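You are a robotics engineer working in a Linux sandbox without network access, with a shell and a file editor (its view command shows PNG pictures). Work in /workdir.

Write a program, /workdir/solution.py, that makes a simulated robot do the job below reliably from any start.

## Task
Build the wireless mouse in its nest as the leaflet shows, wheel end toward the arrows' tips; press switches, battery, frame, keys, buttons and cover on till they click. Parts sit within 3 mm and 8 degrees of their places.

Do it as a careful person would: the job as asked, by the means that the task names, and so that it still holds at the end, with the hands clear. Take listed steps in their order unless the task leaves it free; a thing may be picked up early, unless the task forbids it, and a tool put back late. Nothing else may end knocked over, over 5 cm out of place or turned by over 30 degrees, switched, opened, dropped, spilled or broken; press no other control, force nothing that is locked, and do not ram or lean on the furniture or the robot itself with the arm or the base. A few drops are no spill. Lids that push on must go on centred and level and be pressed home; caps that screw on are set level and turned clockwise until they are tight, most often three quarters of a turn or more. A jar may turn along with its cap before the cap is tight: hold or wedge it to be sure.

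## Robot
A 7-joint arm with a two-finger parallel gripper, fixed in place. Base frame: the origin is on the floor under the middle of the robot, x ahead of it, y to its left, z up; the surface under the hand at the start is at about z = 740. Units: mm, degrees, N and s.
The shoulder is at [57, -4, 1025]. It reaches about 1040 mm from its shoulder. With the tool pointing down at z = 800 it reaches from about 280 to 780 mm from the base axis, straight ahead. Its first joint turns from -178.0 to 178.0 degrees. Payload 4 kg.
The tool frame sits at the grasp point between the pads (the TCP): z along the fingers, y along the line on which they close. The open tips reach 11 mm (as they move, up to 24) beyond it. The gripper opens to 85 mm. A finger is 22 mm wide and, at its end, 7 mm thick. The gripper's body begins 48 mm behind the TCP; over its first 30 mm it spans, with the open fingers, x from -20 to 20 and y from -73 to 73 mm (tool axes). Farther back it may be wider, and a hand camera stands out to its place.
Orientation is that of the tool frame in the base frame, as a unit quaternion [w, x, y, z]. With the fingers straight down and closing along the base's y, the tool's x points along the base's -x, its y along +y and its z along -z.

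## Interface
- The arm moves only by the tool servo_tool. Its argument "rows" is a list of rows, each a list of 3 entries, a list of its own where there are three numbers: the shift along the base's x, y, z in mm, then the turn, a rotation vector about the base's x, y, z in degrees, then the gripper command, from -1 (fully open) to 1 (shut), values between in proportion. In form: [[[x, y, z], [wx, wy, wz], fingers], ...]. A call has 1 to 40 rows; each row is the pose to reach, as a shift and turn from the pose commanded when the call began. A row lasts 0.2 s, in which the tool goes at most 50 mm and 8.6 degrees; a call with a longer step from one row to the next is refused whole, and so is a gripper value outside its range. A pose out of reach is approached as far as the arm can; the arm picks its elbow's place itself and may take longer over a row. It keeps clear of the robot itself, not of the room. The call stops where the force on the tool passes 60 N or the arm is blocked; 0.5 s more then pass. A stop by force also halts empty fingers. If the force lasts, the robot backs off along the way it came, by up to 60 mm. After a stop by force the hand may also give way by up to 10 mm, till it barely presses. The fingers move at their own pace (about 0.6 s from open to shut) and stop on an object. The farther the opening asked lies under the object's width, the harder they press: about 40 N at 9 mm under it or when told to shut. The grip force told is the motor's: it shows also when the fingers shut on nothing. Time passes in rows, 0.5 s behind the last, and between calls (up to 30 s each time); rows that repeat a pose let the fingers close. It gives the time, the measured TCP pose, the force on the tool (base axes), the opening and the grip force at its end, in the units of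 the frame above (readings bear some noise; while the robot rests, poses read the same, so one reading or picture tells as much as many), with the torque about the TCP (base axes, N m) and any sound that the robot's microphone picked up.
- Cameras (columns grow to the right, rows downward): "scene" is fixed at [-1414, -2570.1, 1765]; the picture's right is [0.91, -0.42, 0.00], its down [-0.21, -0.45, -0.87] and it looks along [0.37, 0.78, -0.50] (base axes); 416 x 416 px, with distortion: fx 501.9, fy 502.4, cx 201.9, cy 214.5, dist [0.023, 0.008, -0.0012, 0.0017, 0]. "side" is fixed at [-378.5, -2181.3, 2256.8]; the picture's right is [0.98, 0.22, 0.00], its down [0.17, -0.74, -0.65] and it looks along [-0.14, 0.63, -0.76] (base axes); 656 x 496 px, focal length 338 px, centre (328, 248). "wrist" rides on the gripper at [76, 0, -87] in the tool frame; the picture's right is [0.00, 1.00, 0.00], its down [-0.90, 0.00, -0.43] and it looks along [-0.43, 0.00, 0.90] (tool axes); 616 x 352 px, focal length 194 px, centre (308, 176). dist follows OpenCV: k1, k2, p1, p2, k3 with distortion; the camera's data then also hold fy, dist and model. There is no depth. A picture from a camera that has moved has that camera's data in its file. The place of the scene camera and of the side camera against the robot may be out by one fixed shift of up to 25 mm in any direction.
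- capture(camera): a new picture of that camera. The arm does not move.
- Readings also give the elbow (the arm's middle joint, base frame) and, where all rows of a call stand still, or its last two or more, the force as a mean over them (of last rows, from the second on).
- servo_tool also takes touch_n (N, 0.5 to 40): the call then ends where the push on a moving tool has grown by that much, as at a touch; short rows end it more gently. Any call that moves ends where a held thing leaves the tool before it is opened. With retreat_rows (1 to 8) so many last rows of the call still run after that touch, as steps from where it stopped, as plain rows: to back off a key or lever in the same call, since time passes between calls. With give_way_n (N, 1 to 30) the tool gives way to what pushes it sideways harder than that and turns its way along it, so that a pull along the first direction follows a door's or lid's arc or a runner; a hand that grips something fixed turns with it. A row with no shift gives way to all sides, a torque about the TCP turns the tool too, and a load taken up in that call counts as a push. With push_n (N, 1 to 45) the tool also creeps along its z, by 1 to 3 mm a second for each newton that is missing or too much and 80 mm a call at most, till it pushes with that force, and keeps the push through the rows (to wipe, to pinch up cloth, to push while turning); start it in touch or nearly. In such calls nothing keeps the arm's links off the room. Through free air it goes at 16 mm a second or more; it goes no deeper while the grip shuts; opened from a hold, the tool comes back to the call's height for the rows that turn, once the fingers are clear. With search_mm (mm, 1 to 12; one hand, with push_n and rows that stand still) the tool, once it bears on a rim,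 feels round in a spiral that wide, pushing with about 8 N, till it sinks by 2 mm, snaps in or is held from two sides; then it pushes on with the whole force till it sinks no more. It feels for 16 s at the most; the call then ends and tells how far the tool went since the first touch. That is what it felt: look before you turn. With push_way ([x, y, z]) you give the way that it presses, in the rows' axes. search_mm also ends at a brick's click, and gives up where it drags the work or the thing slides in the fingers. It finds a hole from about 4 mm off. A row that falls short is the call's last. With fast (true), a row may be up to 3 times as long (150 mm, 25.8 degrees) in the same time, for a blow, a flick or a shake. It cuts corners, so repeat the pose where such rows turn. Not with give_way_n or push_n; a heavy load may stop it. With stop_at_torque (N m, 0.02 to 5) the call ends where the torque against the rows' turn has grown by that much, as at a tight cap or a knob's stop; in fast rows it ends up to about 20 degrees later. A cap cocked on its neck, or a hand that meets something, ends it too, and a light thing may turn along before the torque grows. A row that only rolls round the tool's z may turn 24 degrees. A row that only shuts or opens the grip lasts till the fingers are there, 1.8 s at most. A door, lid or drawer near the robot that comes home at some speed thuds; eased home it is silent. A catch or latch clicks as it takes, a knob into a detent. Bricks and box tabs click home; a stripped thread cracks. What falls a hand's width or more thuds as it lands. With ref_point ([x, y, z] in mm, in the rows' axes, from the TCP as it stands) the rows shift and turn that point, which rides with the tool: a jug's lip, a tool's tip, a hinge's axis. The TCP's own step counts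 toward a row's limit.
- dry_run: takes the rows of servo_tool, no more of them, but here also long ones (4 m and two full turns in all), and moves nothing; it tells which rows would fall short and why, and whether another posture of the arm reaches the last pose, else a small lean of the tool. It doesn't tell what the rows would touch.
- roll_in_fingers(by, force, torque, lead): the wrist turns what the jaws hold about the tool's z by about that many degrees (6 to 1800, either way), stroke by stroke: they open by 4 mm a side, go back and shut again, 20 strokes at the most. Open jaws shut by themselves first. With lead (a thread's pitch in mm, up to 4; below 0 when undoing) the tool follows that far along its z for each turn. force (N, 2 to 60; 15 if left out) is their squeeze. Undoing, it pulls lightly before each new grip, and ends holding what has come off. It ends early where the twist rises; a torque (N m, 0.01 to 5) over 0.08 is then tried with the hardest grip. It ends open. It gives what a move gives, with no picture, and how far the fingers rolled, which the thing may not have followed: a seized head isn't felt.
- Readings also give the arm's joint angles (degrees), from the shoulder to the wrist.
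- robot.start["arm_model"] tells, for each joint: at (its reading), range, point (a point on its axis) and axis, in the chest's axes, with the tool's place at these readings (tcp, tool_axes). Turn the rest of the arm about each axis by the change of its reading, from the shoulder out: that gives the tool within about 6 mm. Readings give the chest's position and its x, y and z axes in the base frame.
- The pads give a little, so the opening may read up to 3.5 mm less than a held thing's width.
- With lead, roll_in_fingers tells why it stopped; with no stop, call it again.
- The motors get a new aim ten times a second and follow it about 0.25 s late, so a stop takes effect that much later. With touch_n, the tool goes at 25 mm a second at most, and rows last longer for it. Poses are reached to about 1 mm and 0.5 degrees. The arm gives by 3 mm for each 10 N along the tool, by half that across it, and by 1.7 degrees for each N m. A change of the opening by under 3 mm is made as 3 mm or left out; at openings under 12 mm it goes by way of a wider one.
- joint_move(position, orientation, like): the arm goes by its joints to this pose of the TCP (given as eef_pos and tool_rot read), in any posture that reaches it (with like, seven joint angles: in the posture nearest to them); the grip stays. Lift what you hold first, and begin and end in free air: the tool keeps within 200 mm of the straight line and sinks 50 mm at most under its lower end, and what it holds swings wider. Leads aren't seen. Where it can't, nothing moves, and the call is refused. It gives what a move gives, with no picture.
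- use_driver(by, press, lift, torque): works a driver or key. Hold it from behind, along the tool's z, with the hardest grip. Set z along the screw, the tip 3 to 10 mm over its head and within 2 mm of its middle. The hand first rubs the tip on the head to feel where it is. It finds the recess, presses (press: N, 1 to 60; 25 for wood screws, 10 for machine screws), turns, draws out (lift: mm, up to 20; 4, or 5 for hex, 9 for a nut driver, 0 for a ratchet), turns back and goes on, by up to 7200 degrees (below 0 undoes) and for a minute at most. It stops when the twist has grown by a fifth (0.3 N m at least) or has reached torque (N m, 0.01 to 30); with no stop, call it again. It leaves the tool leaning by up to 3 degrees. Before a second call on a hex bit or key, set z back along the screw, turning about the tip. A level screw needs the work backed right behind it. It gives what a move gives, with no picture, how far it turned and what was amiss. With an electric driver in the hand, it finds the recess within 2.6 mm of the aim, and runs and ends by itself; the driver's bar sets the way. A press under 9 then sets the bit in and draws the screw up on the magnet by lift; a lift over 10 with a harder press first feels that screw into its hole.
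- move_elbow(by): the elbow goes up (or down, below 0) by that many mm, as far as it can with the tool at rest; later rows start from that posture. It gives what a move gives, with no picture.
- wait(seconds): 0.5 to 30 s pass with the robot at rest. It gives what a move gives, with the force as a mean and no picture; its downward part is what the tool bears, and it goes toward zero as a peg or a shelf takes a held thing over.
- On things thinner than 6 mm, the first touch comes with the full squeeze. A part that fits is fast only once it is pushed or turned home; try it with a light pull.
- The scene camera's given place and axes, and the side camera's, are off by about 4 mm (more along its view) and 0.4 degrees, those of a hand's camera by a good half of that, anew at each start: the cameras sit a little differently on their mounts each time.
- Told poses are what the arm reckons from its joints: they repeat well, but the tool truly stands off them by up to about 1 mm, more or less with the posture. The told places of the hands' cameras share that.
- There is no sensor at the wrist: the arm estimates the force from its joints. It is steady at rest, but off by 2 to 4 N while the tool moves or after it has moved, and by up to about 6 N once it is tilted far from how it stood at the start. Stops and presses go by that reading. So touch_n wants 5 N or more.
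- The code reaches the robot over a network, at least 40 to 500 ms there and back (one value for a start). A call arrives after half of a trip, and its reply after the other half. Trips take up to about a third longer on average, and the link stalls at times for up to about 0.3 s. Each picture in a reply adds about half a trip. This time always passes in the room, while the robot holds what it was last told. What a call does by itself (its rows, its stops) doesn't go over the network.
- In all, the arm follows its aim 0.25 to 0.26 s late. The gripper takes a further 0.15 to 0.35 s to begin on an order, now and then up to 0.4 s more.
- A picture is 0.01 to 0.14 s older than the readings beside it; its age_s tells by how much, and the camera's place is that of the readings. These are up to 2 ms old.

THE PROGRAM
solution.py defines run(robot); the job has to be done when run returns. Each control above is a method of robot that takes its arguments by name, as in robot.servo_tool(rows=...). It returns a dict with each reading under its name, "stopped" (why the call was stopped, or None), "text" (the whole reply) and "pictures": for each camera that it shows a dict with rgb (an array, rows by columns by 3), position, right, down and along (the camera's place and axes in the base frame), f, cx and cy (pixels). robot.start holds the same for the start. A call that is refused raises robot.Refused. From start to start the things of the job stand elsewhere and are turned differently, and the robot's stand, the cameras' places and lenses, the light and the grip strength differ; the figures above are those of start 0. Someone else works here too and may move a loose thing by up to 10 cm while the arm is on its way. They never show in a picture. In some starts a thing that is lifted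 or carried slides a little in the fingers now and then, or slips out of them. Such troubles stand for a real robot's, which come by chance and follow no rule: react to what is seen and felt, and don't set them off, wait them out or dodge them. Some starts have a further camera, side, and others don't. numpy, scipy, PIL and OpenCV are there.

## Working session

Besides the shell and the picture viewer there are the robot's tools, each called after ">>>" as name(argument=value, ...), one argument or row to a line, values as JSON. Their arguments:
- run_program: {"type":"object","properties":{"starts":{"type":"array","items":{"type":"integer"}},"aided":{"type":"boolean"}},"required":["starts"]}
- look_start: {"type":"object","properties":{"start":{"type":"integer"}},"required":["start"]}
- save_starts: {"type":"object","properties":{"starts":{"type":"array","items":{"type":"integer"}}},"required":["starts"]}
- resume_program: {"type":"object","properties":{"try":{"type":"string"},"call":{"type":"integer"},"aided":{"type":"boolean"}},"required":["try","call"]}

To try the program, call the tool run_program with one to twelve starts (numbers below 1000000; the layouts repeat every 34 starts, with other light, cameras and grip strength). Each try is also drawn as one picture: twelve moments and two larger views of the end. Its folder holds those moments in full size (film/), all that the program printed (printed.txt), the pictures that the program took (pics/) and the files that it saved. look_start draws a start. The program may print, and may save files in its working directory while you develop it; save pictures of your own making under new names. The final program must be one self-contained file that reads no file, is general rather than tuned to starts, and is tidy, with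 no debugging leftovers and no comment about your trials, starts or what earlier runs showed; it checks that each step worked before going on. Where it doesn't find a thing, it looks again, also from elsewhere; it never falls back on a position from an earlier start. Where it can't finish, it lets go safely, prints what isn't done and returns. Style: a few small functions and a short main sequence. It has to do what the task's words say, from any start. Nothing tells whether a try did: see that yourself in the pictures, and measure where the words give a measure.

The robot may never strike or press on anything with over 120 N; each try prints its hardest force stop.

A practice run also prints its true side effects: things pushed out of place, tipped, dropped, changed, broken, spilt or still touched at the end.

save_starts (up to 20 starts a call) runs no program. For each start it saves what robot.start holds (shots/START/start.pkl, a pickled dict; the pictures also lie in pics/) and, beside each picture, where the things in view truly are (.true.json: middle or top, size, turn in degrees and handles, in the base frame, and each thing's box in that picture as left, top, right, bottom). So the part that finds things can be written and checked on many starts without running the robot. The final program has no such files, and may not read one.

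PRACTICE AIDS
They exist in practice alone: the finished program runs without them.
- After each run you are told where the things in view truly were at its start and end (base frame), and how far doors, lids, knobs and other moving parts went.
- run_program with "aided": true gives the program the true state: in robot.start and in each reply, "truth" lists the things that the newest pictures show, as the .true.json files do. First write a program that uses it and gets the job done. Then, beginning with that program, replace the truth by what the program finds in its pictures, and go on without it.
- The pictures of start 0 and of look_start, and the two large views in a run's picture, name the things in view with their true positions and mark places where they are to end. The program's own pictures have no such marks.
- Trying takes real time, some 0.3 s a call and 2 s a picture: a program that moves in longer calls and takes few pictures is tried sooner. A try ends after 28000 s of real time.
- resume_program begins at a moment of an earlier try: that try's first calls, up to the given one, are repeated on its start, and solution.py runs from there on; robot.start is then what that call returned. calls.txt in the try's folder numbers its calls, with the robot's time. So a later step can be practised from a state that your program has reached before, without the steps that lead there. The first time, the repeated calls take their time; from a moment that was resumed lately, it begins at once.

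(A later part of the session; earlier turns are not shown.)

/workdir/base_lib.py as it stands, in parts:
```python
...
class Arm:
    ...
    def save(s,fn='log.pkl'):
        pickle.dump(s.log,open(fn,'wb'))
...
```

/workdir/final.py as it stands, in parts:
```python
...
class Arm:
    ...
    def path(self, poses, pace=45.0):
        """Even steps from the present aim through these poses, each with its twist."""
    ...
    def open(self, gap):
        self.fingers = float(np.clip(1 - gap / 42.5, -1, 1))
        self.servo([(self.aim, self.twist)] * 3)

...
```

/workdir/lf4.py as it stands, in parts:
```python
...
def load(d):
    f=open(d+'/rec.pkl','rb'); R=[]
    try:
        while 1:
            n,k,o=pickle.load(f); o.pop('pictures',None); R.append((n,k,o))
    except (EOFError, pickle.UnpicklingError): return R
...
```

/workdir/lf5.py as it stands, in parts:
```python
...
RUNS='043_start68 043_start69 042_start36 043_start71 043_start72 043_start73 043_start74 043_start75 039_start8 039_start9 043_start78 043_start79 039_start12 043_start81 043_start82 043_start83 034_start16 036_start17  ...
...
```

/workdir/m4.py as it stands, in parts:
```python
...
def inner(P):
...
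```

>>> run_program(
  starts=[238,241,212,213,214,215,216,217,218,219,220,221],
)

```text
start 238: the program ran to its end; ended at 1591 s after 828 calls; force stops 0; side effects: none; picture: runs/051_start238/film.png
truly, at the start (base frame, mm): mouse bottom middle [510.0, 145.0, 749.0], turned 113.0 degrees; sensor lens middle [459.0, 3.0, 746.0], turned -115.0 degrees; mouse board middle [547.0, 258.0, 757.0], turned -62.0 degrees; brass weight middle [296.0, -267.0, 747.0], turned -128.0 degrees; micro switch middle [370.0, 338.0, 743.0], turned 28.0 degrees; battery pack middle [745.0, -314.0, 746.0], turned -8.0 degrees; mouse frame middle [564.0, -85.0, 748.0], turned -90.0 degrees; speed key middle [383.0, -223.0, 743.0], turned 13.0 degrees; left mouse button middle [674.0, -210.0, 748.0], turned -45.0 degrees; right mouse button middle [358.0, -40.0, 748.0], turned -69.0 degrees; palm cover middle [572.0, -198.0, 748.0], turned -76.0 degrees; board rest middle [540.0, 254.0, 746.0], turned -62.0 degrees
truly, at the end (base frame, mm): mouse bottom middle [585.0, 30.0, 759.0], turned -90.0 degrees; scroll wheel middle [618.0, 30.0, 766.0], turned 0.0 degrees; brass weight middle [548.0, 16.0, 759.0], turned -136.0 degrees; brass weight middle [548.0, 30.0, 759.0], turned -79.0 degrees; battery pack middle [563.0, 30.0, 759.0], turned 90.0 degrees; mouse frame middle [585.0, 30.0, 766.0], turned -90.0 degrees; speed key middle [598.0, 30.0, 778.0], turned -90.0 degrees; speed key middle [587.0, 30.0, 778.0], turned -89.0 degrees; left mouse button middle [609.0, 47.0, 778.0], turned -91.0 degrees; right mouse button middle [609.0, 13.0, 778.0], turned -90.0 degrees; palm cover middle [554.0, 30.0, 779.0], turned -90.0 degrees; board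 rest middle [540.0, 254.0, 746.0], turned -62.0 degrees; mouse leaflet middle [814.0, 50.0, 873.0], turned -87.0 degrees
The mouse is built.

start 241: the program ran to its end; ended at 2035 s after 1019 calls; force stops 0; side effects: none; picture: runs/051_start241/film.png
truly, at the start (base frame, mm): mouse bottom middle [373.0, 384.0, 749.0], turned 126.0 degrees; mouse board middle [395.0, 561.0, 757.0], turned -60.0 degrees; scroll wheel middle [337.0, 736.0, 758.0], turned 41.0 degrees; micro switch middle [221.0, 598.0, 743.0], turned 105.0 degrees; battery pack middle [828.0, 239.0, 746.0], turned -66.0 degrees; mouse frame middle [624.0, 306.0, 748.0], turned 166.0 degrees; left mouse button middle [828.0, 435.0, 748.0], turned -137.0 degrees; palm cover middle [419.0, 230.0, 748.0], turned -149.0 degrees; board rest middle [388.0, 557.0, 746.0], turned -60.0 degrees
truly, at the end (base frame, mm): mouse bottom middle [534.0, 435.0, 759.0], turned -45.0 degrees; mouse frame middle [534.0, 435.0, 766.0], turned -45.0 degrees; palm cover middle [512.0, 413.0, 779.0], turned -45.0 degrees; board rest middle [388.0, 557.0, 746.0], turned -60.0 degrees
The mouse is built.

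start 212: the program ran to its end; ended at 1507 s after 748 calls; force stops 0; side effects: none; picture: runs/051_start212/film.png
truly, at the start (base frame, mm): mouse bottom middle [429.0, 249.0, 749.0], turned -138.0 degrees; sensor lens middle [340.0, 419.0, 746.0], turned -157.0 degrees; mouse board middle [359.0, 649.0, 757.0], turned -64.0 degrees; scroll wheel middle [433.0, 710.0, 758.0], turned 73.0 degrees; brass weight middle [332.0, 377.0, 747.0], turned 68.0 degrees; micro switch middle [374.0, 463.0, 743.0], turned -70.0 degrees; micro switch middle [411.0, 506.0, 743.0], turned -180.0 degrees; battery pack middle [711.0, 319.0, 746.0], turned 161.0 degrees; mouse frame middle [515.0, 623.0, 748.0], turned 76.0 degrees; speed key middle [376.0, 533.0, 743.0], turned 83.0 degrees; left mouse button middle [471.0, 325.0, 748.0], turned -24.0 degrees; right mouse button middle [571.0, 355.0, 748.0], turned -30.0 degrees; palm cover middle [567.0, 228.0, 748.0], turned -114.0 degrees
truly, at the end (base frame, mm): mouse bottom middle [498.0, 470.0, 759.0], turned -45.0 degrees; mouse frame middle [498.0, 470.0, 766.0], turned -45.0 degrees; palm cover middle [476.0, 448.0, 779.0], turned -45.0 degrees; board rest middle [352.0, 646.0, 746.0], turned -64.0 degrees
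The mouse is built.

start 213: the program ran to its end; ended at 1258 s after 627 calls; force stops 0; side effects: none; picture: runs/051_start213/film.png
truly, at the start (base frame, mm): mouse bottom middle [548.0, 143.0, 749.0], turned -120.0 degrees; sensor lens middle [372.0, 195.0, 746.0], turned -166.0 degrees; mouse board middle [613.0, 251.0, 757.0], turned -86.0 degrees; scroll wheel middle [464.0, 333.0, 758.0], turned -17.0 degrees; brass weight middle [706.0, 153.0, 747.0], turned 115.0 degrees; brass weight middle [627.0, -245.0, 747.0], turned -14.0 degrees; brass weight middle [544.0, -220.0, 747.0], turned 101.0 degrees; micro switch middle [641.0, 353.0, 743.0], turned -41.0 degrees; micro switch middle [454.0, 15.0, 743.0], turned -120.0 degrees; micro switch middle [459.0, 234.0, 743.0], turned 1.0 degrees; battery pack middle [443.0, -147.0, 746.0], turned 134.0 degrees; mouse frame middle [524.0, -67.0, 748.0], turned 73.0 degrees; speed key middle [522.0, -326.0, 743.0], turned -62.0 degrees; speed key middle [463.0, 51.0, 743.0], turned -154.0 degrees; left mouse button middle [360.0, -97.0, 748.0], turned 74.0 degrees; right mouse button middle [523.0, -271.0, 748.0], turned 29.0 degrees
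truly, at the end (base frame, mm): mouse bottom middle [585.0, 30.0, 759.0], turned -90.0 degrees; scroll wheel middle [618.0, 30.0, 766.0], turned 0.0 degrees; brass weight middle [548.0, 44.0, 759.0], turned -37.0 degrees; brass weight middle [548.0, 16.0, 759.0], turned -96.0 degrees; brass weight middle [548.0, 30.0, 759.0], turned 48.0 degrees; battery pack middle [563.0, 30.0, 759.0], turned 90.0 degrees; mouse frame middle [585.0, 30.0, 766.0], turned -90.0 degrees; speed key middle [587.0, 30.0, 778.0], turned 90.0 degrees; speed key middle [598.0, 30.0, 778.0], turned 90.0 degrees; left mouse button middle [609.0, 47.0, 778.0], turned -90.0 degrees; right mouse button middle [609.0, 13.0, 778.0], turned -90.0 degrees; palm cover middle [554.0, 30.0, 779.0], turned -90.0 degrees; board rest middle [605.0, 251.0, 746.0], turned -86.0 degrees; wheel stand middle [464.0, 333.0, 750.0], turned -107.0 degrees; mouse leaflet middle [865.0, -6.0, 873.0], turned -89.0 degrees
The mouse is built.

start 214: the program ran to its end; ended at 1402 s after 721 calls; force stops 0; side effects: none; picture: runs/051_start214/film.png
truly, at the start (base frame, mm): mouse bottom middle [394.0, 10.0, 749.0], turned 138.0 degrees; sensor lens middle [415.0, 166.0, 746.0], turned 140.0 degrees; mouse board middle [667.0, 66.0, 757.0], turned -57.0 degrees; scroll wheel middle [706.0, 190.0, 758.0], turned 7.0 degrees; brass weight middle [556.0, -313.0, 747.0], turned -89.0 degrees; brass weight middle [463.0, -167.0, 747.0], turned 20.0 degrees; brass weight middle [721.0, -363.0, 747.0], turned 19.0 degrees; micro switch middle [585.0, 167.0, 743.0], turned 132.0 degrees; battery pack middle [365.0, -342.0, 746.0], turned -15.0 degrees; mouse frame middle [620.0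, -302.0, 748.0], turned -178.0 degrees; speed key middle [658.0, -212.0, 743.0], turned -110.0 degrees; speed key middle [704.0, -243.0, 743.0], turned -113.0 degrees; left mouse button middle [505.0, -362.0, 748.0], turned 122.0 degrees; right mouse button middle [496.0, -210.0, 748.0], turned 108.0 degrees; palm cover middle [406.0, -230.0, 748.0], turned -167.0 degrees; trackball board middle [594.0, -535.0, 757.0], turned -90.0 degrees
truly, at the end (base frame, mm): mouse bottom middle [585.0, -120.0, 759.0], turned -90.0 degrees; scroll wheel middle [618.0, -120.0, 766.0], turned 0.0 degrees; brass weight middle [548.0, -120.0, 759.0], turned -153.0 degrees; brass weight middle [548.0, -134.0, 759.0], turned -83.0 degrees; battery pack middle [563.0, -120.0, 759.0], turned 90.0 degrees; mouse frame middle [585.0, -120.0, 766.0], turned -90.0 degrees; speed key middle [598.0, -120.0, 778.0], turned 90.0 degrees; speed key middle [587.0, -120.0, 778.0], turned 90.0 degrees; left mouse button middle [609.0, -103.0, 778.0], turned -90.0 degrees; right mouse button middle [609.0, -137.0, 778.0], turned -89.0 degrees; palm cover middle [554.0, -120.0, 779.0], turned -90.0 degrees; board rest middle [660.0, 62.0, 746.0], turned -57.0 degrees; wheel stand middle [706.0, 190.0, 750.0], turned -82.0 degrees; mouse leaflet middle [870.0, -124.0, 873.0], turned -88.0 degrees
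The mouse is built.

start 215: the program ran to its end; ended at 1598 s after 863 calls; force stops 0; side effects: none; picture: runs/051_start215/film.png
truly, at the start (base frame, mm): mouse bottom middle [467.0, 232.0, 749.0], turned 72.0 degrees; sensor lens middle [572.0, 45.0, 746.0], turned -85.0 degrees; mouse board middle [428.0, 60.0, 757.0], turned -63.0 degrees; scroll wheel middle [606.0, 112.0, 758.0], turned 23.0 degrees; brass weight middle [592.0, -272.0, 747.0], turned -101.0 degrees; brass weight middle [398.0, -330.0, 747.0], turned -91.0 degrees; brass weight middle [612.0, -227.0, 747.0], turned -55.0 degrees; micro switch middle [557.0, 215.0, 743.0], turned -107.0 degrees; battery pack middle [509.0, -285.0, 746.0], turned -104.0 degrees; mouse frame middle [409.0, -63.0, 748.0], turned 129.0 degrees; speed key middle [710.0, -489.0, 743.0], turned 77.0 degrees; speed key middle [503.0, -501.0, 743.0], turned -67.0 degrees; left mouse button middle [651.0, -279.0, 748.0], turned 149.0 degrees; right mouse button middle [693.0, -404.0, 748.0], turned -93.0 degrees; palm cover middle [534.0, -413.0, 748.0], turned 0.0 degrees; board rest middle [421.0, 56.0, 746.0], turned -63.0 degrees
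truly, at the end (base frame, mm): mouse bottom middle [585.0, -120.0, 759.0], turned -90.0 degrees; mouse board middle [600.0, -120.0, 763.0], turned -90.0 degrees; scroll wheel middle [618.0, -120.0, 766.0], turned 1.0 degrees; brass weight middle [548.0, -121.0, 759.0], turned -152.0 degrees; brass weight middle [548.0, -135.0, 759.0], turned -147.0 degrees; brass weight middle [548.0, -107.0, 759.0], turned -129.0 degrees; battery pack middle [563.0, -121.0, 759.0], turned -90.0 degrees; mouse frame middle [585.0, -120.0, 766.0], turned -90.0 degrees; speed key middle [598.0, -120.0, 778.0], turned -90.0 degrees; speed key middle [587.0, -120.0, 778.0], turned -90.0 degrees; left mouse button middle [609.0, -104.0, 778.0], turned -90.0 degrees; right mouse button middle [609.0, -137.0, 778.0], turned -90.0 degrees; palm cover middle [554.0, -120.0, 779.0], turned -90.0 degrees; board rest middle [421.0, 56.0, 746.0], turned -63.0 degrees; wheel stand middle [606.0, 112.0, 750.0], turned -67.0 degrees; mouse leaflet middle [831.0, -118.0, 873.0], turned -88.0 degrees
The mouse is built.

start 216: the program ran to its end; ended at 1619 s after 720 calls; force stops 0; side effects: none; picture: runs/051_start216/film.png
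truly, at the start (base frame, mm): mouse bottom middle [415.0, 323.0, 749.0], turned -40.0 degrees; sensor lens middle [313.0, 291.0, 746.0], turned 9.0 degrees; scroll wheel middle [421.0, 662.0, 758.0], turned 62.0 degrees; brass weight middle [470.0, 80.0, 747.0], turned -43.0 degrees; micro switch middle [245.0, 621.0, 743.0], turned 46.0 degrees; micro switch middle [376.0, 538.0, 743.0], turned 119.0 degrees; micro switch middle [340.0, 565.0, 743.0], turned -24.0 degrees; battery pack middle [581.0, 204.0, 746.0], turned -124.0 degrees; mouse frame middle [634.0, 297.0, 748.0], turned 146.0 degrees; left mouse button middle [743.0, 134.0, 748.0], turned -78.0 degrees; palm cover middle [724.0, 376.0, 748.0], turned -165.0 degrees; board rest middle [507.0, 564.0, 746.0], turned -78.0 degrees; wheel stand middle [421.0, 662.0, 750.0], turned -28.0 degrees
truly, at the end (base frame, mm): mouse bottom middle [569.0, 399.0, 759.0], turned -45.0 degrees; mouse frame middle [569.0, 399.0, 766.0], turned -45.0 degrees; palm cover middle [547.0, 377.0, 779.0], turned -45.0 degrees; board rest middle [507.0, 564.0, 746.0], turned -78.0 degrees
The mouse is built.

start 217: the program ran to its end; ended at 1426 s after 687 calls; force stops 0; side effects: none; picture: runs/051_start217/film.png
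truly, at the start (base frame, mm): mouse bottom middle [298.0, 334.0, 749.0], turned -33.0 degrees; mouse board middle [385.0, 490.0, 757.0], turned -79.0 degrees; brass weight middle [328.0, 272.0, 747.0], turned -32.0 degrees; brass weight middle [574.0, 503.0, 747.0], turned -73.0 degrees; micro switch middle [451.0, 532.0, 743.0], turned 153.0 degrees; battery pack middle [634.0, 318.0, 746.0], turned -54.0 degrees; mouse frame middle [475.0, 229.0, 748.0], turned 29.0 degrees; speed key middle [647.0, 232.0, 743.0], turned 10.0 degrees; speed key middle [558.0, 326.0, 743.0], turned 109.0 degrees; left mouse button middle [715.0, 284.0, 748.0], turned 105.0 degrees; right mouse button middle [712.0, 203.0, 748.0], turned -134.0 degrees; palm cover middle [446.0, 66.0, 748.0], turned -6.0 degrees; trackball board middle [798.0, 113.0, 757.0], turned -45.0 degrees; board rest middle [798.0, 113.0, 746.0], turned -45.0 degrees
truly, at the end (base frame, mm): mouse bottom middle [498.0, 400.0, 759.0], turned -45.0 degrees; mouse board middle [509.0, 411.0, 763.0], turned -45.0 degrees; brass weight middle [482.0, 364.0, 759.0], turned -127.0 degrees; brass weight middle [472.0, 373.0, 759.0], turned -124.0 degrees; brass weight middle [462.0, 384.0, 759.0], turned 25.0 degrees; battery pack middle [483.0, 385.0, 759.0], turned -45.0 degrees; mouse frame middle [498.0, 400.0, 766.0], turned -45.0 degrees; speed key middle [499.0, 401.0, 778.0], turned -45.0 degrees; left mouse button middle [503.0, 429.0, 778.0], turned -46.0 degrees; right mouse button middle [527.0, 405.0, 778.0], turned -45.0 degrees; palm cover middle [476.0, 378.0, 779.0], turned -45.0 degrees; board rest middle [377.0, 488.0, 746.0], turned -79.0 degrees; wheel stand middle [269.0, 644.0, 750.0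], turned -46.0 degrees; mouse leaflet middle [700.0, 560.0, 873.0], turned -42.0 degrees
The mouse is built.

start 218: the program ran to its end; ended at 1550 s after 816 calls; force stops 0; side effects: none; picture: runs/051_start218/film.png
truly, at the start (base frame, mm): mouse bottom middle [564.0, 95.0, 749.0], turned -90.0 degrees; sensor lens middle [547.0, -143.0, 746.0], turned -2.0 degrees; mouse board middle [625.0, 180.0, 757.0], turned -88.0 degrees; brass weight middle [504.0, -123.0, 747.0], turned 159.0 degrees; brass weight middle [589.0, -323.0, 747.0], turned 123.0 degrees; micro switch middle [548.0, 324.0, 743.0], turned -39.0 degrees; battery pack middle [728.0, 3.0, 746.0], turned 58.0 degrees; mouse frame middle [409.0, 125.0, 748.0], turned 166.0 degrees; speed key middle [693.0, -79.0, 743.0], turned 127.0 degrees; left mouse button middle [634.0, -163.0, 748.0], turned -107.0 degrees; right mouse button middle [560.0, -245.0, 748.0], turned -22.0 degrees; palm cover middle [369.0, -79.0, 748.0], turned -105.0 degrees; board rest middle [617.0, 180.0, 746.0], turned -88.0 degrees
truly, at the end (base frame, mm): mouse bottom middle [585.0, -20.0, 759.0], turned -90.0 degrees; scroll wheel middle [618.0, -20.0, 766.0], turned 0.0 degrees; brass weight middle [548.0, -20.0, 759.0], turned -119.0 degrees; brass weight middle [548.0, -6.0, 759.0], turned 77.0 degrees; brass weight middle [548.0, -34.0, 759.0], turned 78.0 degrees; battery pack middle [563.0, -20.0, 759.0], turned 90.0 degrees; mouse frame middle [585.0, -20.0, 766.0], turned -90.0 degrees; speed key middle [598.0, -20.0, 778.0], turned 90.0 degrees; speed key middle [587.0, -20.0, 778.0], turned 90.0 degrees; left mouse button middle [609.0, -3.0, 778.0], turned -91.0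 degrees; right mouse button middle [609.0, -37.0, 778.0], turned -90.0 degrees; palm cover middle [554.0, -20.0, 779.0], turned -90.0 degrees; board rest middle [617.0, 180.0, 746.0], turned -88.0 degrees; mouse leaflet middle [878.0, -48.0, 873.0], turned -85.0 degrees
The mouse is built.

start 219: the program ran to its end; ended at 1406 s after 721 calls; force stops 0; side effects: none; picture: runs/051_start219/film.png
truly, at the start (base frame, mm): mouse bottom middle [500.0, 136.0, 749.0], turned -90.0 degrees; mouse board middle [576.0, 261.0, 757.0], turned -55.0 degrees; scroll wheel middle [666.0, 349.0, 758.0], turned 20.0 degrees; brass weight middle [479.0, -74.0, 747.0], turned -63.0 degrees; brass weight middle [438.0, -240.0, 747.0], turned 102.0 degrees; micro switch middle [416.0, 191.0, 743.0], turned 75.0 degrees; battery pack middle [412.0, -173.0, 746.0], turned -66.0 degrees; mouse frame middle [353.0, 79.0, 748.0], turned -72.0 degrees; speed key middle [462.0, -173.0, 743.0], turned -141.0 degrees; left mouse button middle [442.0, -342.0, 748.0], turned 84.0 degrees; right mouse button middle [305.0, -149.0, 748.0], turned 102.0 degrees; palm cover middle [570.0, -120.0, 748.0], turned -162.0 degrees; trackball board middle [544.0, -385.0, 757.0], turned -90.0 degrees; board rest middle [544.0, -385.0, 746.0], turned -90.0 degrees; encoder roller middle [527.0, -491.0, 753.0], turned 180.0 degrees; red ball middle [649.0, -385.0, 765.0], turned -90.0 degrees
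truly, at the end (base frame, mm): mouse bottom middle [535.0, 30.0, 759.0], turned -90.0 degrees; mouse board middle [551.0, 30.0, 763.0], turned -90.0 degrees; scroll wheel middle [568.0, 30.0, 766.0], turned 0.0 degrees; brass weight middle [498.0, 16.0, 759.0], turned 88.0 degrees; brass weight middle [498.0, 30.0, 759.0], turned 57.0 degrees; battery pack middle [514.0, 30.0, 759.0], turned -90.0 degrees; mouse frame middle [535.0, 30.0, 766.0], turned -90.0 degrees; speed key middle [548.0, 30.0, 778.0], turned -89.0 degrees; speed key middle [537.0, 30.0, 778.0], turned -90.0 degrees; left mouse button middle [559.0, 47.0, 778.0], turned -91.0 degrees; right mouse button middle [559.0, 13.0, 778.0], turned -90.0 degrees; palm cover middle [504.0, 30.0, 779.0], turned -90.0 degrees; board rest middle [570.0, 257.0, 746.0], turned -55.0 degrees; mouse leaflet middle [787.0, 68.0, 873.0], turned -93.0 degrees; wheel stand middle [666.0, 349.0, 750.0], turned -70.0 degrees
The mouse is built.

start 220: the program ran to its end; ended at 1423 s after 752 calls; force stops 0; side effects: none; picture: runs/051_start220/film.png
truly, at the start (base frame, mm): mouse bottom middle [175.0, 562.0, 749.0], turned 43.0 degrees; mouse board middle [395.0, 518.0, 757.0], turned -26.0 degrees; brass weight middle [595.0, 269.0, 747.0], turned -23.0 degrees; micro switch middle [447.0, 466.0, 743.0], turned -3.0 degrees; micro switch middle [477.0, 404.0, 743.0], turned -33.0 degrees; micro switch middle [415.0, 265.0, 743.0], turned 16.0 degrees; battery pack middle [629.0, 140.0, 746.0], turned 161.0 degrees; mouse frame middle [473.0, 200.0, 748.0], turned 149.0 degrees; speed key middle [504.0, 37.0, 743.0], turned 41.0 degrees; speed key middle [644.0, 344.0,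 743.0], turned 99.0 degrees; left mouse button middle [692.0, -17.0, 748.0], turned -74.0 degrees; right mouse button middle [529.0, 124.0, 748.0], turned -23.0 degrees; palm cover middle [664.0, 212.0, 748.0], turned -41.0 degrees
truly, at the end (base frame, mm): mouse bottom middle [533.0, 364.0, 759.0], turned -45.0 degrees; mouse board middle [544.0, 375.0, 763.0], turned -45.0 degrees; brass weight middle [507.0, 338.0, 759.0], turned 30.0 degrees; brass weight middle [518.0, 328.0, 759.0], turned -9.0 degrees; brass weight middle [498.0, 347.0, 759.0], turned -83.0 degrees; battery pack middle [519.0, 349.0, 759.0], turned 135.0 degrees; mouse frame middle [533.0, 364.0, 766.0], turned -45.0 degrees; speed key middle [535.0, 366.0, 778.0], turned -45.0 degrees; left mouse button middle [538.0, 393.0, 778.0], turned -45.0 degrees; right mouse button middle [562.0, 369.0, 778.0], turned -44.0 degrees; palm cover middle [512.0, 342.0, 779.0], turned -45.0 degrees; wheel stand middle [276.0, 448.0, 750.0], turned -11.0 degrees; board rest middle [391.0, 510.0, 746.0], turned -26.0 degrees; mouse leaflet middle [631.0, 586.0, 873.0], turned -51.0 degrees
The mouse is built.

start 221: the program ran to its end; ended at 1281 s after 641 calls; force stops 0; side effects: none; picture: runs/051_start221/film.png
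truly, at the start (base frame, mm): mouse bottom middle [363.0, 245.0, 749.0], turned -105.0 degrees; sensor lens middle [675.0, 197.0, 746.0], turned -78.0 degrees; mouse board middle [631.0, 90.0, 757.0], turned -96.0 degrees; scroll wheel middle [612.0, 262.0, 758.0], turned 17.0 degrees; brass weight middle [487.0, 61.0, 747.0], turned 77.0 degrees; brass weight middle [523.0, -165.0, 747.0], turned 125.0 degrees; brass weight middle [634.0, -88.0, 747.0], turned -79.0 degrees; micro switch middle [541.0, 82.0, 743.0], turned -151.0 degrees; micro switch middle [595.0, 177.0, 743.0], turned -155.0 degrees; micro switch middle [528.0, 147.0, 743.0], turned -47.0 degrees; battery pack middle [524.0, -103.0, 746.0], turned -58.0 degrees; mouse frame middle [358.0, -7.0, 748.0], turned -130.0 degrees; speed key middle [445.0, -173.0, 743.0], turned -177.0 degrees; speed key middle [659.0, -44.0, 743.0], turned -69.0 degrees; left mouse button middle [311.0, -214.0, 748.0], turned -128.0 degrees; right mouse button middle [323.0, -294.0, 748.0], turned 12.0 degrees
truly, at the end (base frame, mm): mouse bottom middle [535.0, -20.0, 759.0], turned -90.0 degrees; mouse board middle [550.0, -20.0, 763.0], turned -89.0 degrees; scroll wheel middle [568.0, -20.0, 766.0], turned 0.0 degrees; brass weight middle [498.0, -35.0, 759.0], turned 54.0 degrees; brass weight middle [498.0, -21.0, 759.0], turned -158.0 degrees; battery pack middle [513.0, -21.0, 759.0], turned -89.0 degrees; mouse frame middle [535.0, -20.0, 766.0], turned -90.0 degrees; speed key middle [537.0, -20.0, 778.0], turned -88.0 degrees; speed key middle [548.0, -20.0, 778.0], turned -90.0 degrees; left mouse button middle [559.0, -3.0, 778.0], turned -91.0 degrees; right mouse button middle [559.0, -37.0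, 778.0], turned -89.0 degrees; palm cover middle [504.0, -20.0, 779.0], turned -90.0 degrees; board rest middle [623.0, 91.0, 746.0], turned -96.0 degrees; wheel stand middle [612.0, 262.0, 750.0], turned -72.0 degrees; mouse leaflet middle [831.0, -46.0, 873.0], turned -82.0 degrees
The mouse is built.
```

```bash
cd /workdir; cat endm.py; python endm.py 051
```

```text
import sys, glob, os
from PIL import Image, ImageDraw
ds = sorted(glob.glob('runs/%s_*' % sys.argv[1]))
W,H=300,300
M = Image.new('RGB', (W*6, H*4))
for i,d in enumerate(ds):
    ps = sorted(glob.glob(d+'/pics/*_wrist.png'), key=lambda p:int(os.path.basename(p).split('_')[0]))[-2:]
    for j,p in enumerate(ps):
        im = Image.open(p).convert('RGB').crop((308-130, 0, 308+130, 260)).resize((W,H), Image.LANCZOS)
        ImageDraw.Draw(im).text((4,4), d.split('start')[1], fill='yellow')
        M.paste(im, (W*((i%3)*2+j), H*(i//3)))
M.save('v/end_%s.png' % sys.argv[1])
```

View /workdir/v/end_051.png

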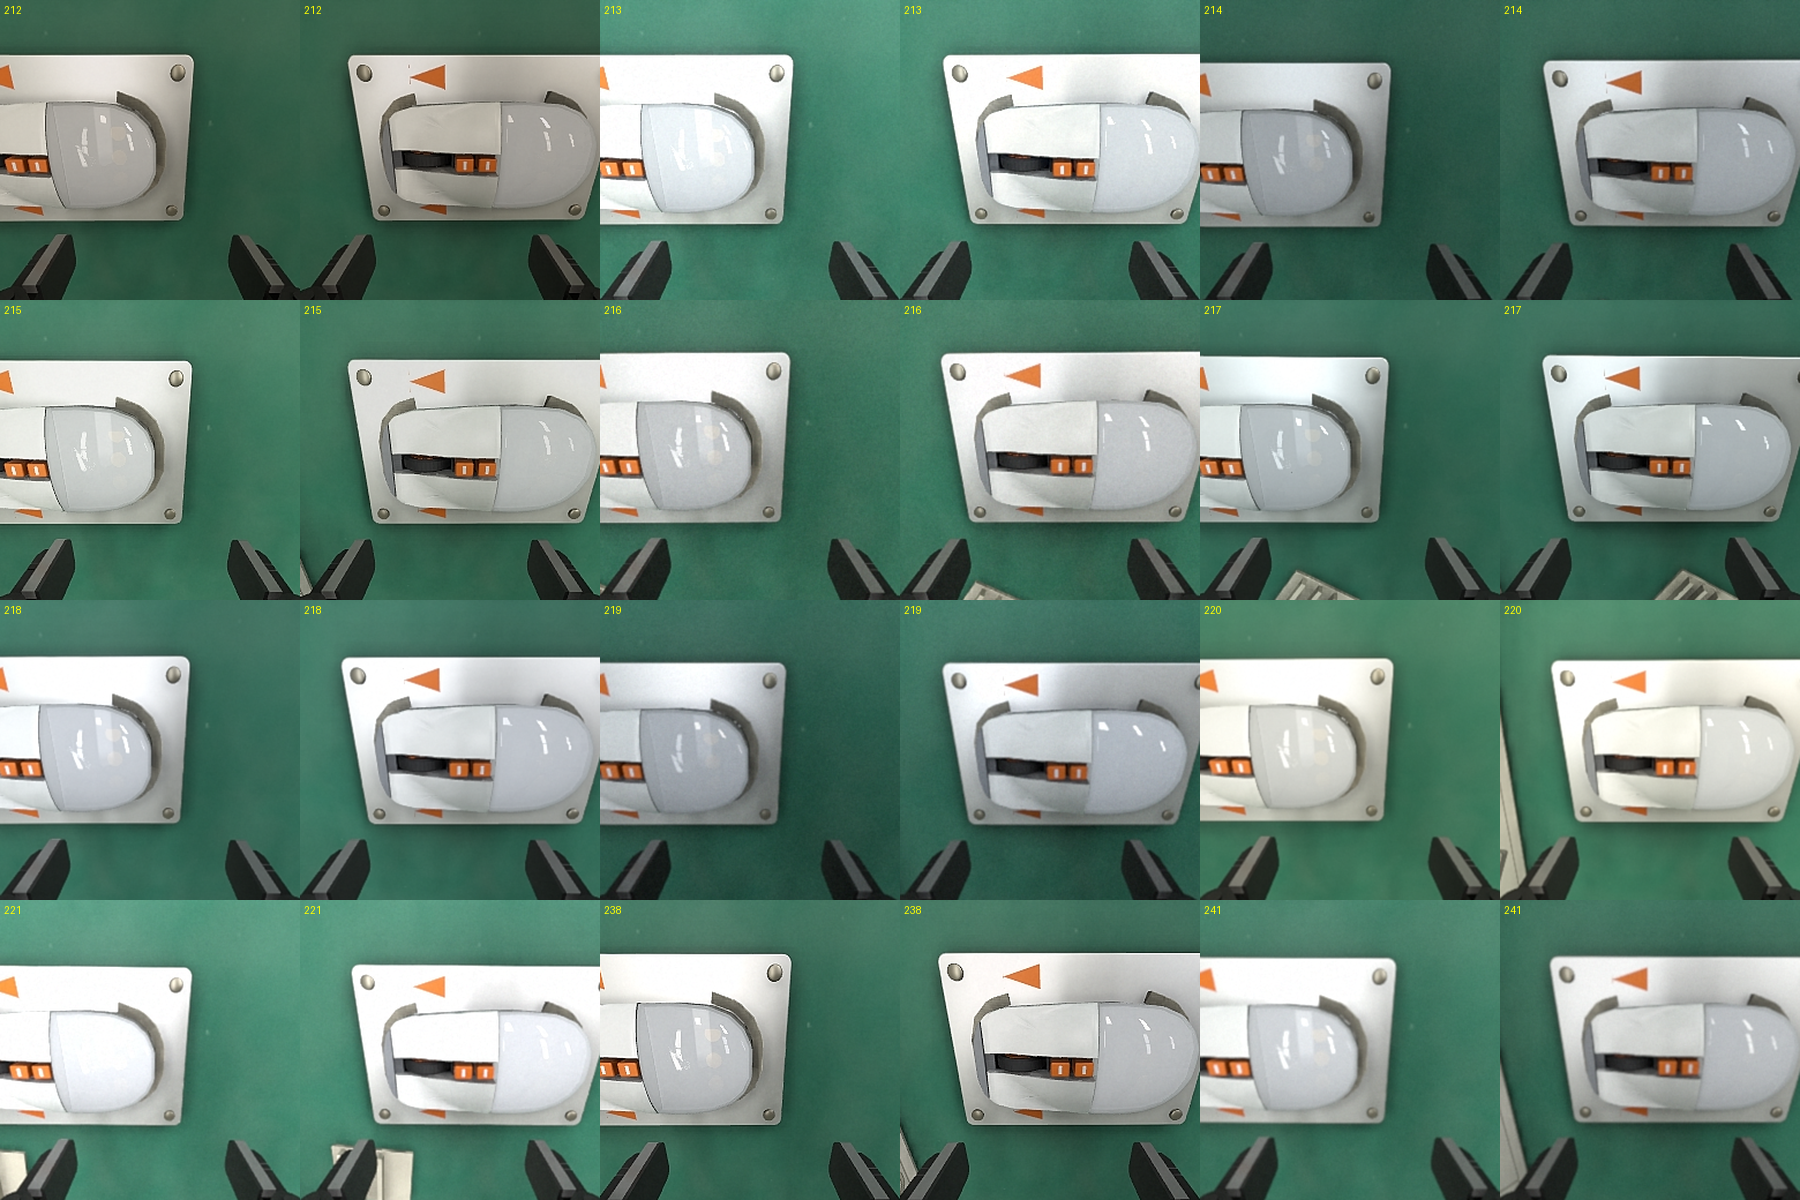

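```bash
cd /workdir; head -5 runs/051_start241/calls.txt | cut -c1-200; grep -ci snap runs/051_start241/calls.txt; cat > inner.py <<'E'
import sys, glob, os, json, numpy as np
from PIL import Image, ImageDraw
ds = sorted(glob.glob('runs/%s_*' % sys.argv[1]))
W,H=440,290
M = Image.new('RGB', (W*4, H*3))
for i,d in enumerate(ds):
    ps = sorted(glob.glob(d+'/pics/*_wrist.png'), key=lambda p:int(os.path.basename(p).split('_')[0]))
    pos=lambda p:np.array(json.load(open(p[:-3]+'json'))['position'])
    last=pos(ps[-1]); ov=[p for p in ps if np.linalg.norm(pos(p)-last)<3]
    def red(p):
        a=np.asarray(Image.open(p).convert('RGB')).astype(float)[80:190,250:440]
        return ((a[...,0]>2.2*a[...,1])&(a[...,0]>2.0*a[...,2])&(a[...,2]>0.75*a[...,1])&(a[...,0]>80)).sum()
    r=[red(p) for p in ov]; k=max(j for j,v in enumerate(r) if v>0.55*max(r))
    im=Image.open(ov[k]).convert('RGB').crop((225,60,445,205)).resize((W,H),Image.LANCZOS)
    ImageDraw.Draw(im).text((4,4), d.split('start')[1]+' ov %d/%d'%(k,len(ov)), fill='yellow'); M.paste(im,(W*(i%4),H*(i//4)))
M.save('v/inner.png')
E
python inner.py 051; python - <<'E'
from PIL import Image
print(Image.open('/workdir/runs/051_start241/film.png').size)
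E
```

```text
1 8.6 s joint_move
2 10.7 s servo_tool
3 10.9 s capture
4 13.6 s servo_tool
5 13.8 s capture
0
(1280, 1000)
```

View /workdir/v/inner.png

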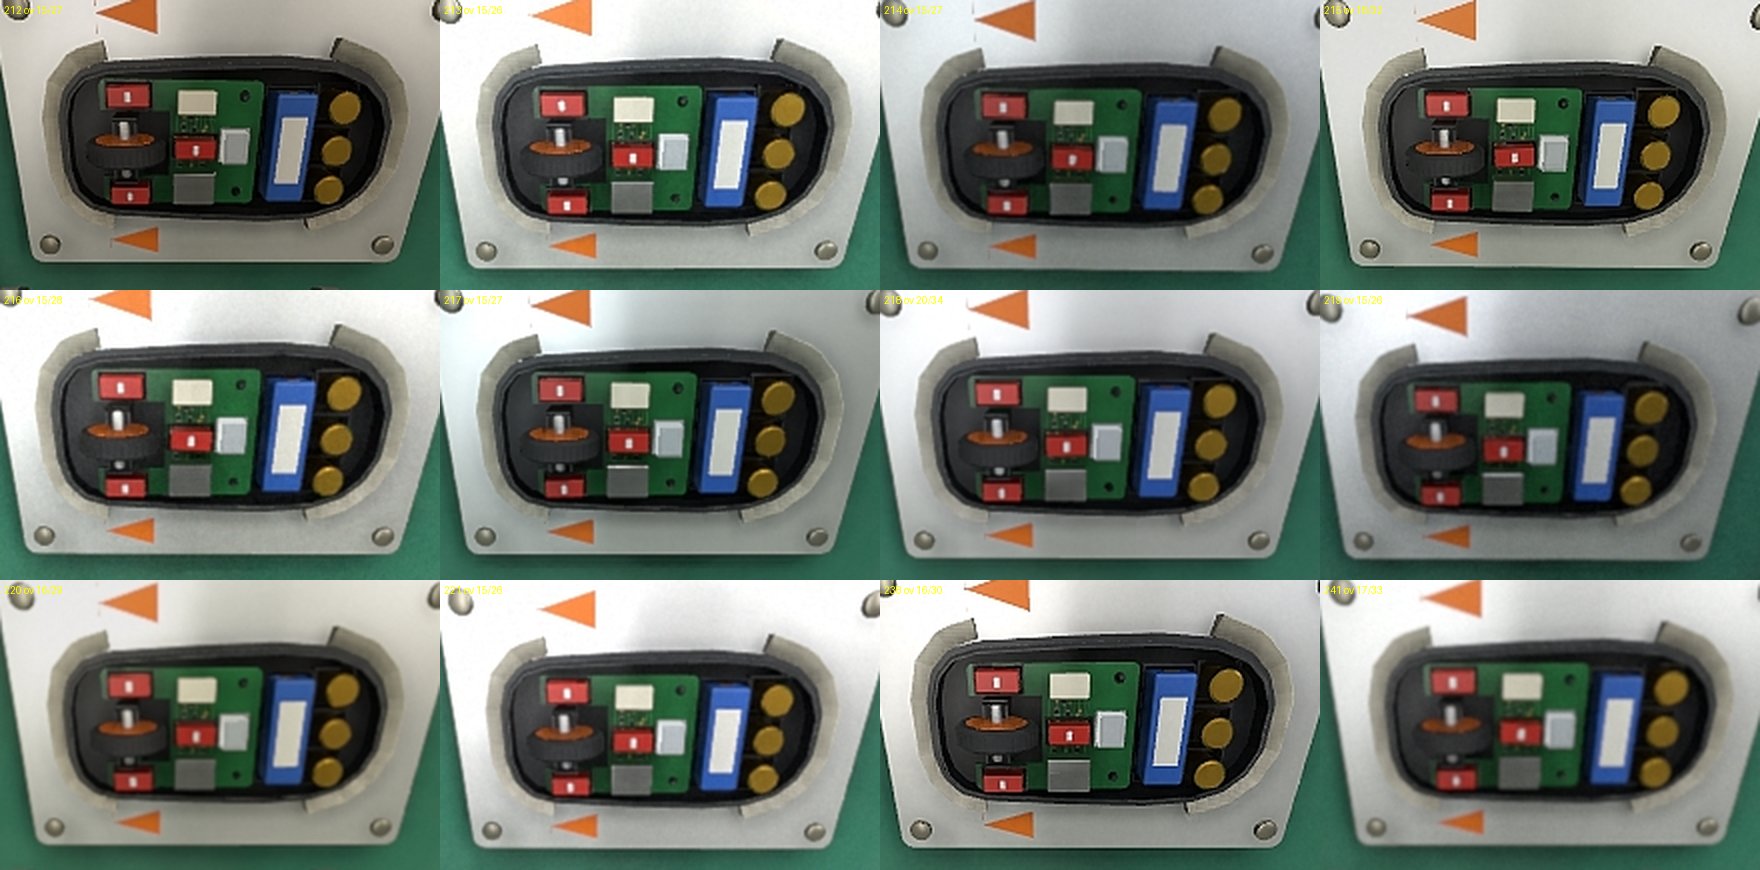

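View /workdir/runs/051_start241/film.png

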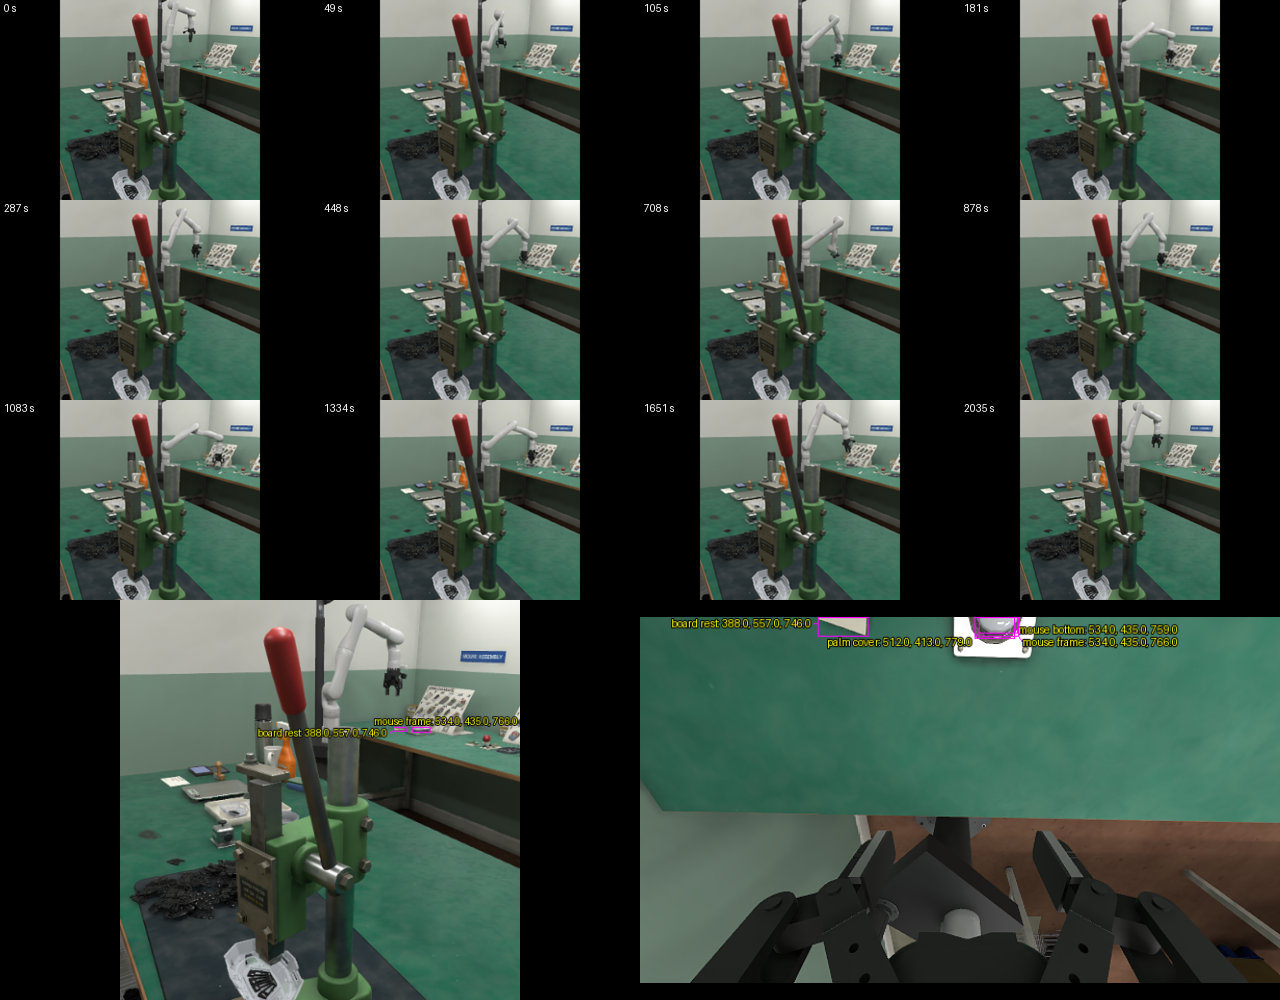

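```bash
cd /workdir; cat > lft.py <<'E'
from lf5 import *
import json
def f(d):
    R=load('runs/'+d)
    t=[t for n,k,o in R for t in o.get('truth') or [] if t['name']=='mouse leaflet'][0]
    return int(d.split('start')[1])%34,(t['centre'][:2],t['yaw'])
D=dict(Pool(4).map(f,RUNS)); json.dump(D,open('leaflets.json','w'))
E
python lft.py; cat > lfd.py <<'E'
import sys, glob, json, numpy as np
from PIL import Image, ImageDraw
D=json.load(open('leaflets.json'))
ds = sorted(glob.glob('runs/%s_*' % sys.argv[1])); want=sys.argv[2:]
print('; '.join('%s: %s'%(d.split('start')[1],D[str(int(d.split('start')[1])%34)]) for d in ds))
ds=[d for d in ds if d.split('start')[1] in want]
if ds:
  M=Image.new('RGB',(1200,400*len(ds)))
  for i,d in enumerate(ds):
    fs=sorted(glob.glob(d+'/film/*.png')); fs=[f for f in fs if f.split('/')[-1][0].isdigit()]
    a,b=[Image.open(f).convert('RGB').crop((120,0,520,400)) for f in (fs[0],fs[-1])]
    df=Image.fromarray(np.clip(abs(np.asarray(a).astype(int)-np.asarray(b))*3,0,255).astype(np.uint8))
    ImageDraw.Draw(a).text((4,4),d.split('start')[1],fill='red')
    for j,im in enumerate((a,b,df)): M.paste(im,(400*j,400*i))
  M.save('v/lfd.png')
E
python lfd.py 051 212 216 241
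```

```text
212: [[719.0, 678.0], -49.0]; 213: [[865.0, -6.0], -89.0]; 214: [[870.0, -124.0], -88.0]; 215: [[831.0, -118.0], -88.0]; 216: [[762.0, 575.0], -49.0]; 217: [[700.0, 560.0], -42.0]; 218: [[878.0, -48.0], -85.0]; 219: [[787.0, 68.0], -93.0]; 220: [[631.0, 586.0], -51.0]; 221: [[831.0, -46.0], -82.0]; 238: [[814.0, 50.0], -87.0]; 241: [[647.0, 636.0], -47.0]
```

View /workdir/v/lfd.png

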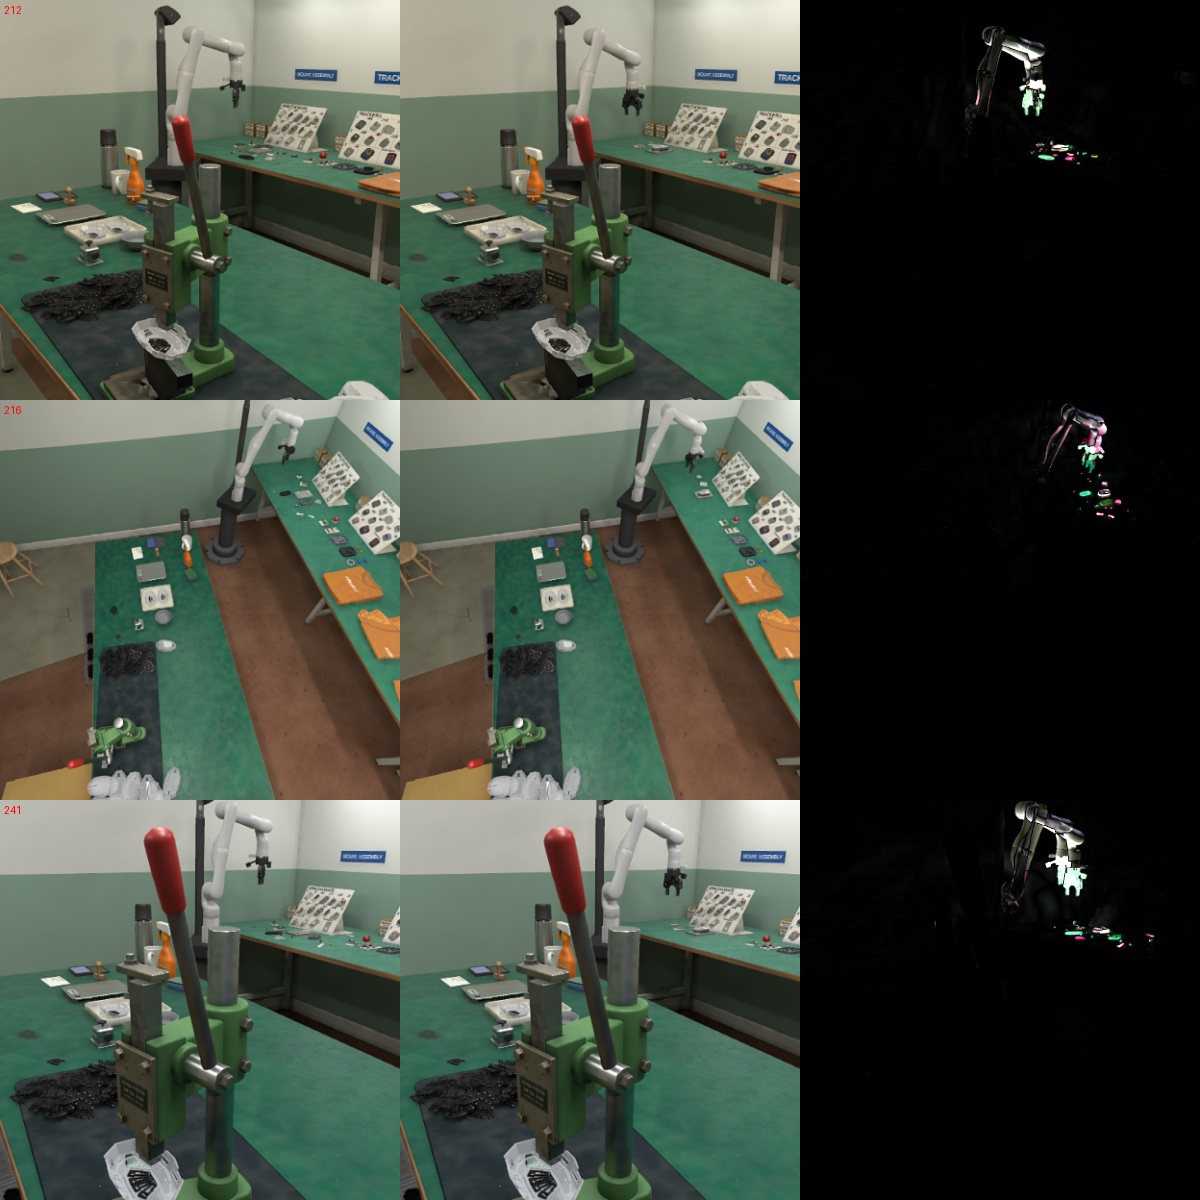

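```bash
cd /workdir; for d in runs/051_*; do echo $d $(awk '{print NF}' $d/calls.txt | sort | uniq -c | tr '\n' ' '); done | head -3; cut -d' ' -f4- runs/051_*/calls.txt | sort | uniq -c | sort -rn | head; ls runs/051_start241
```

```text
runs/051_start212 748 4
runs/051_start213 627 4
runs/051_start214 719 4
   6642 servo_tool
   2293 capture
    159 joint_move
     37 move_elbow
calls.txt
film
film.png
pics
printed.txt
solution.py
```

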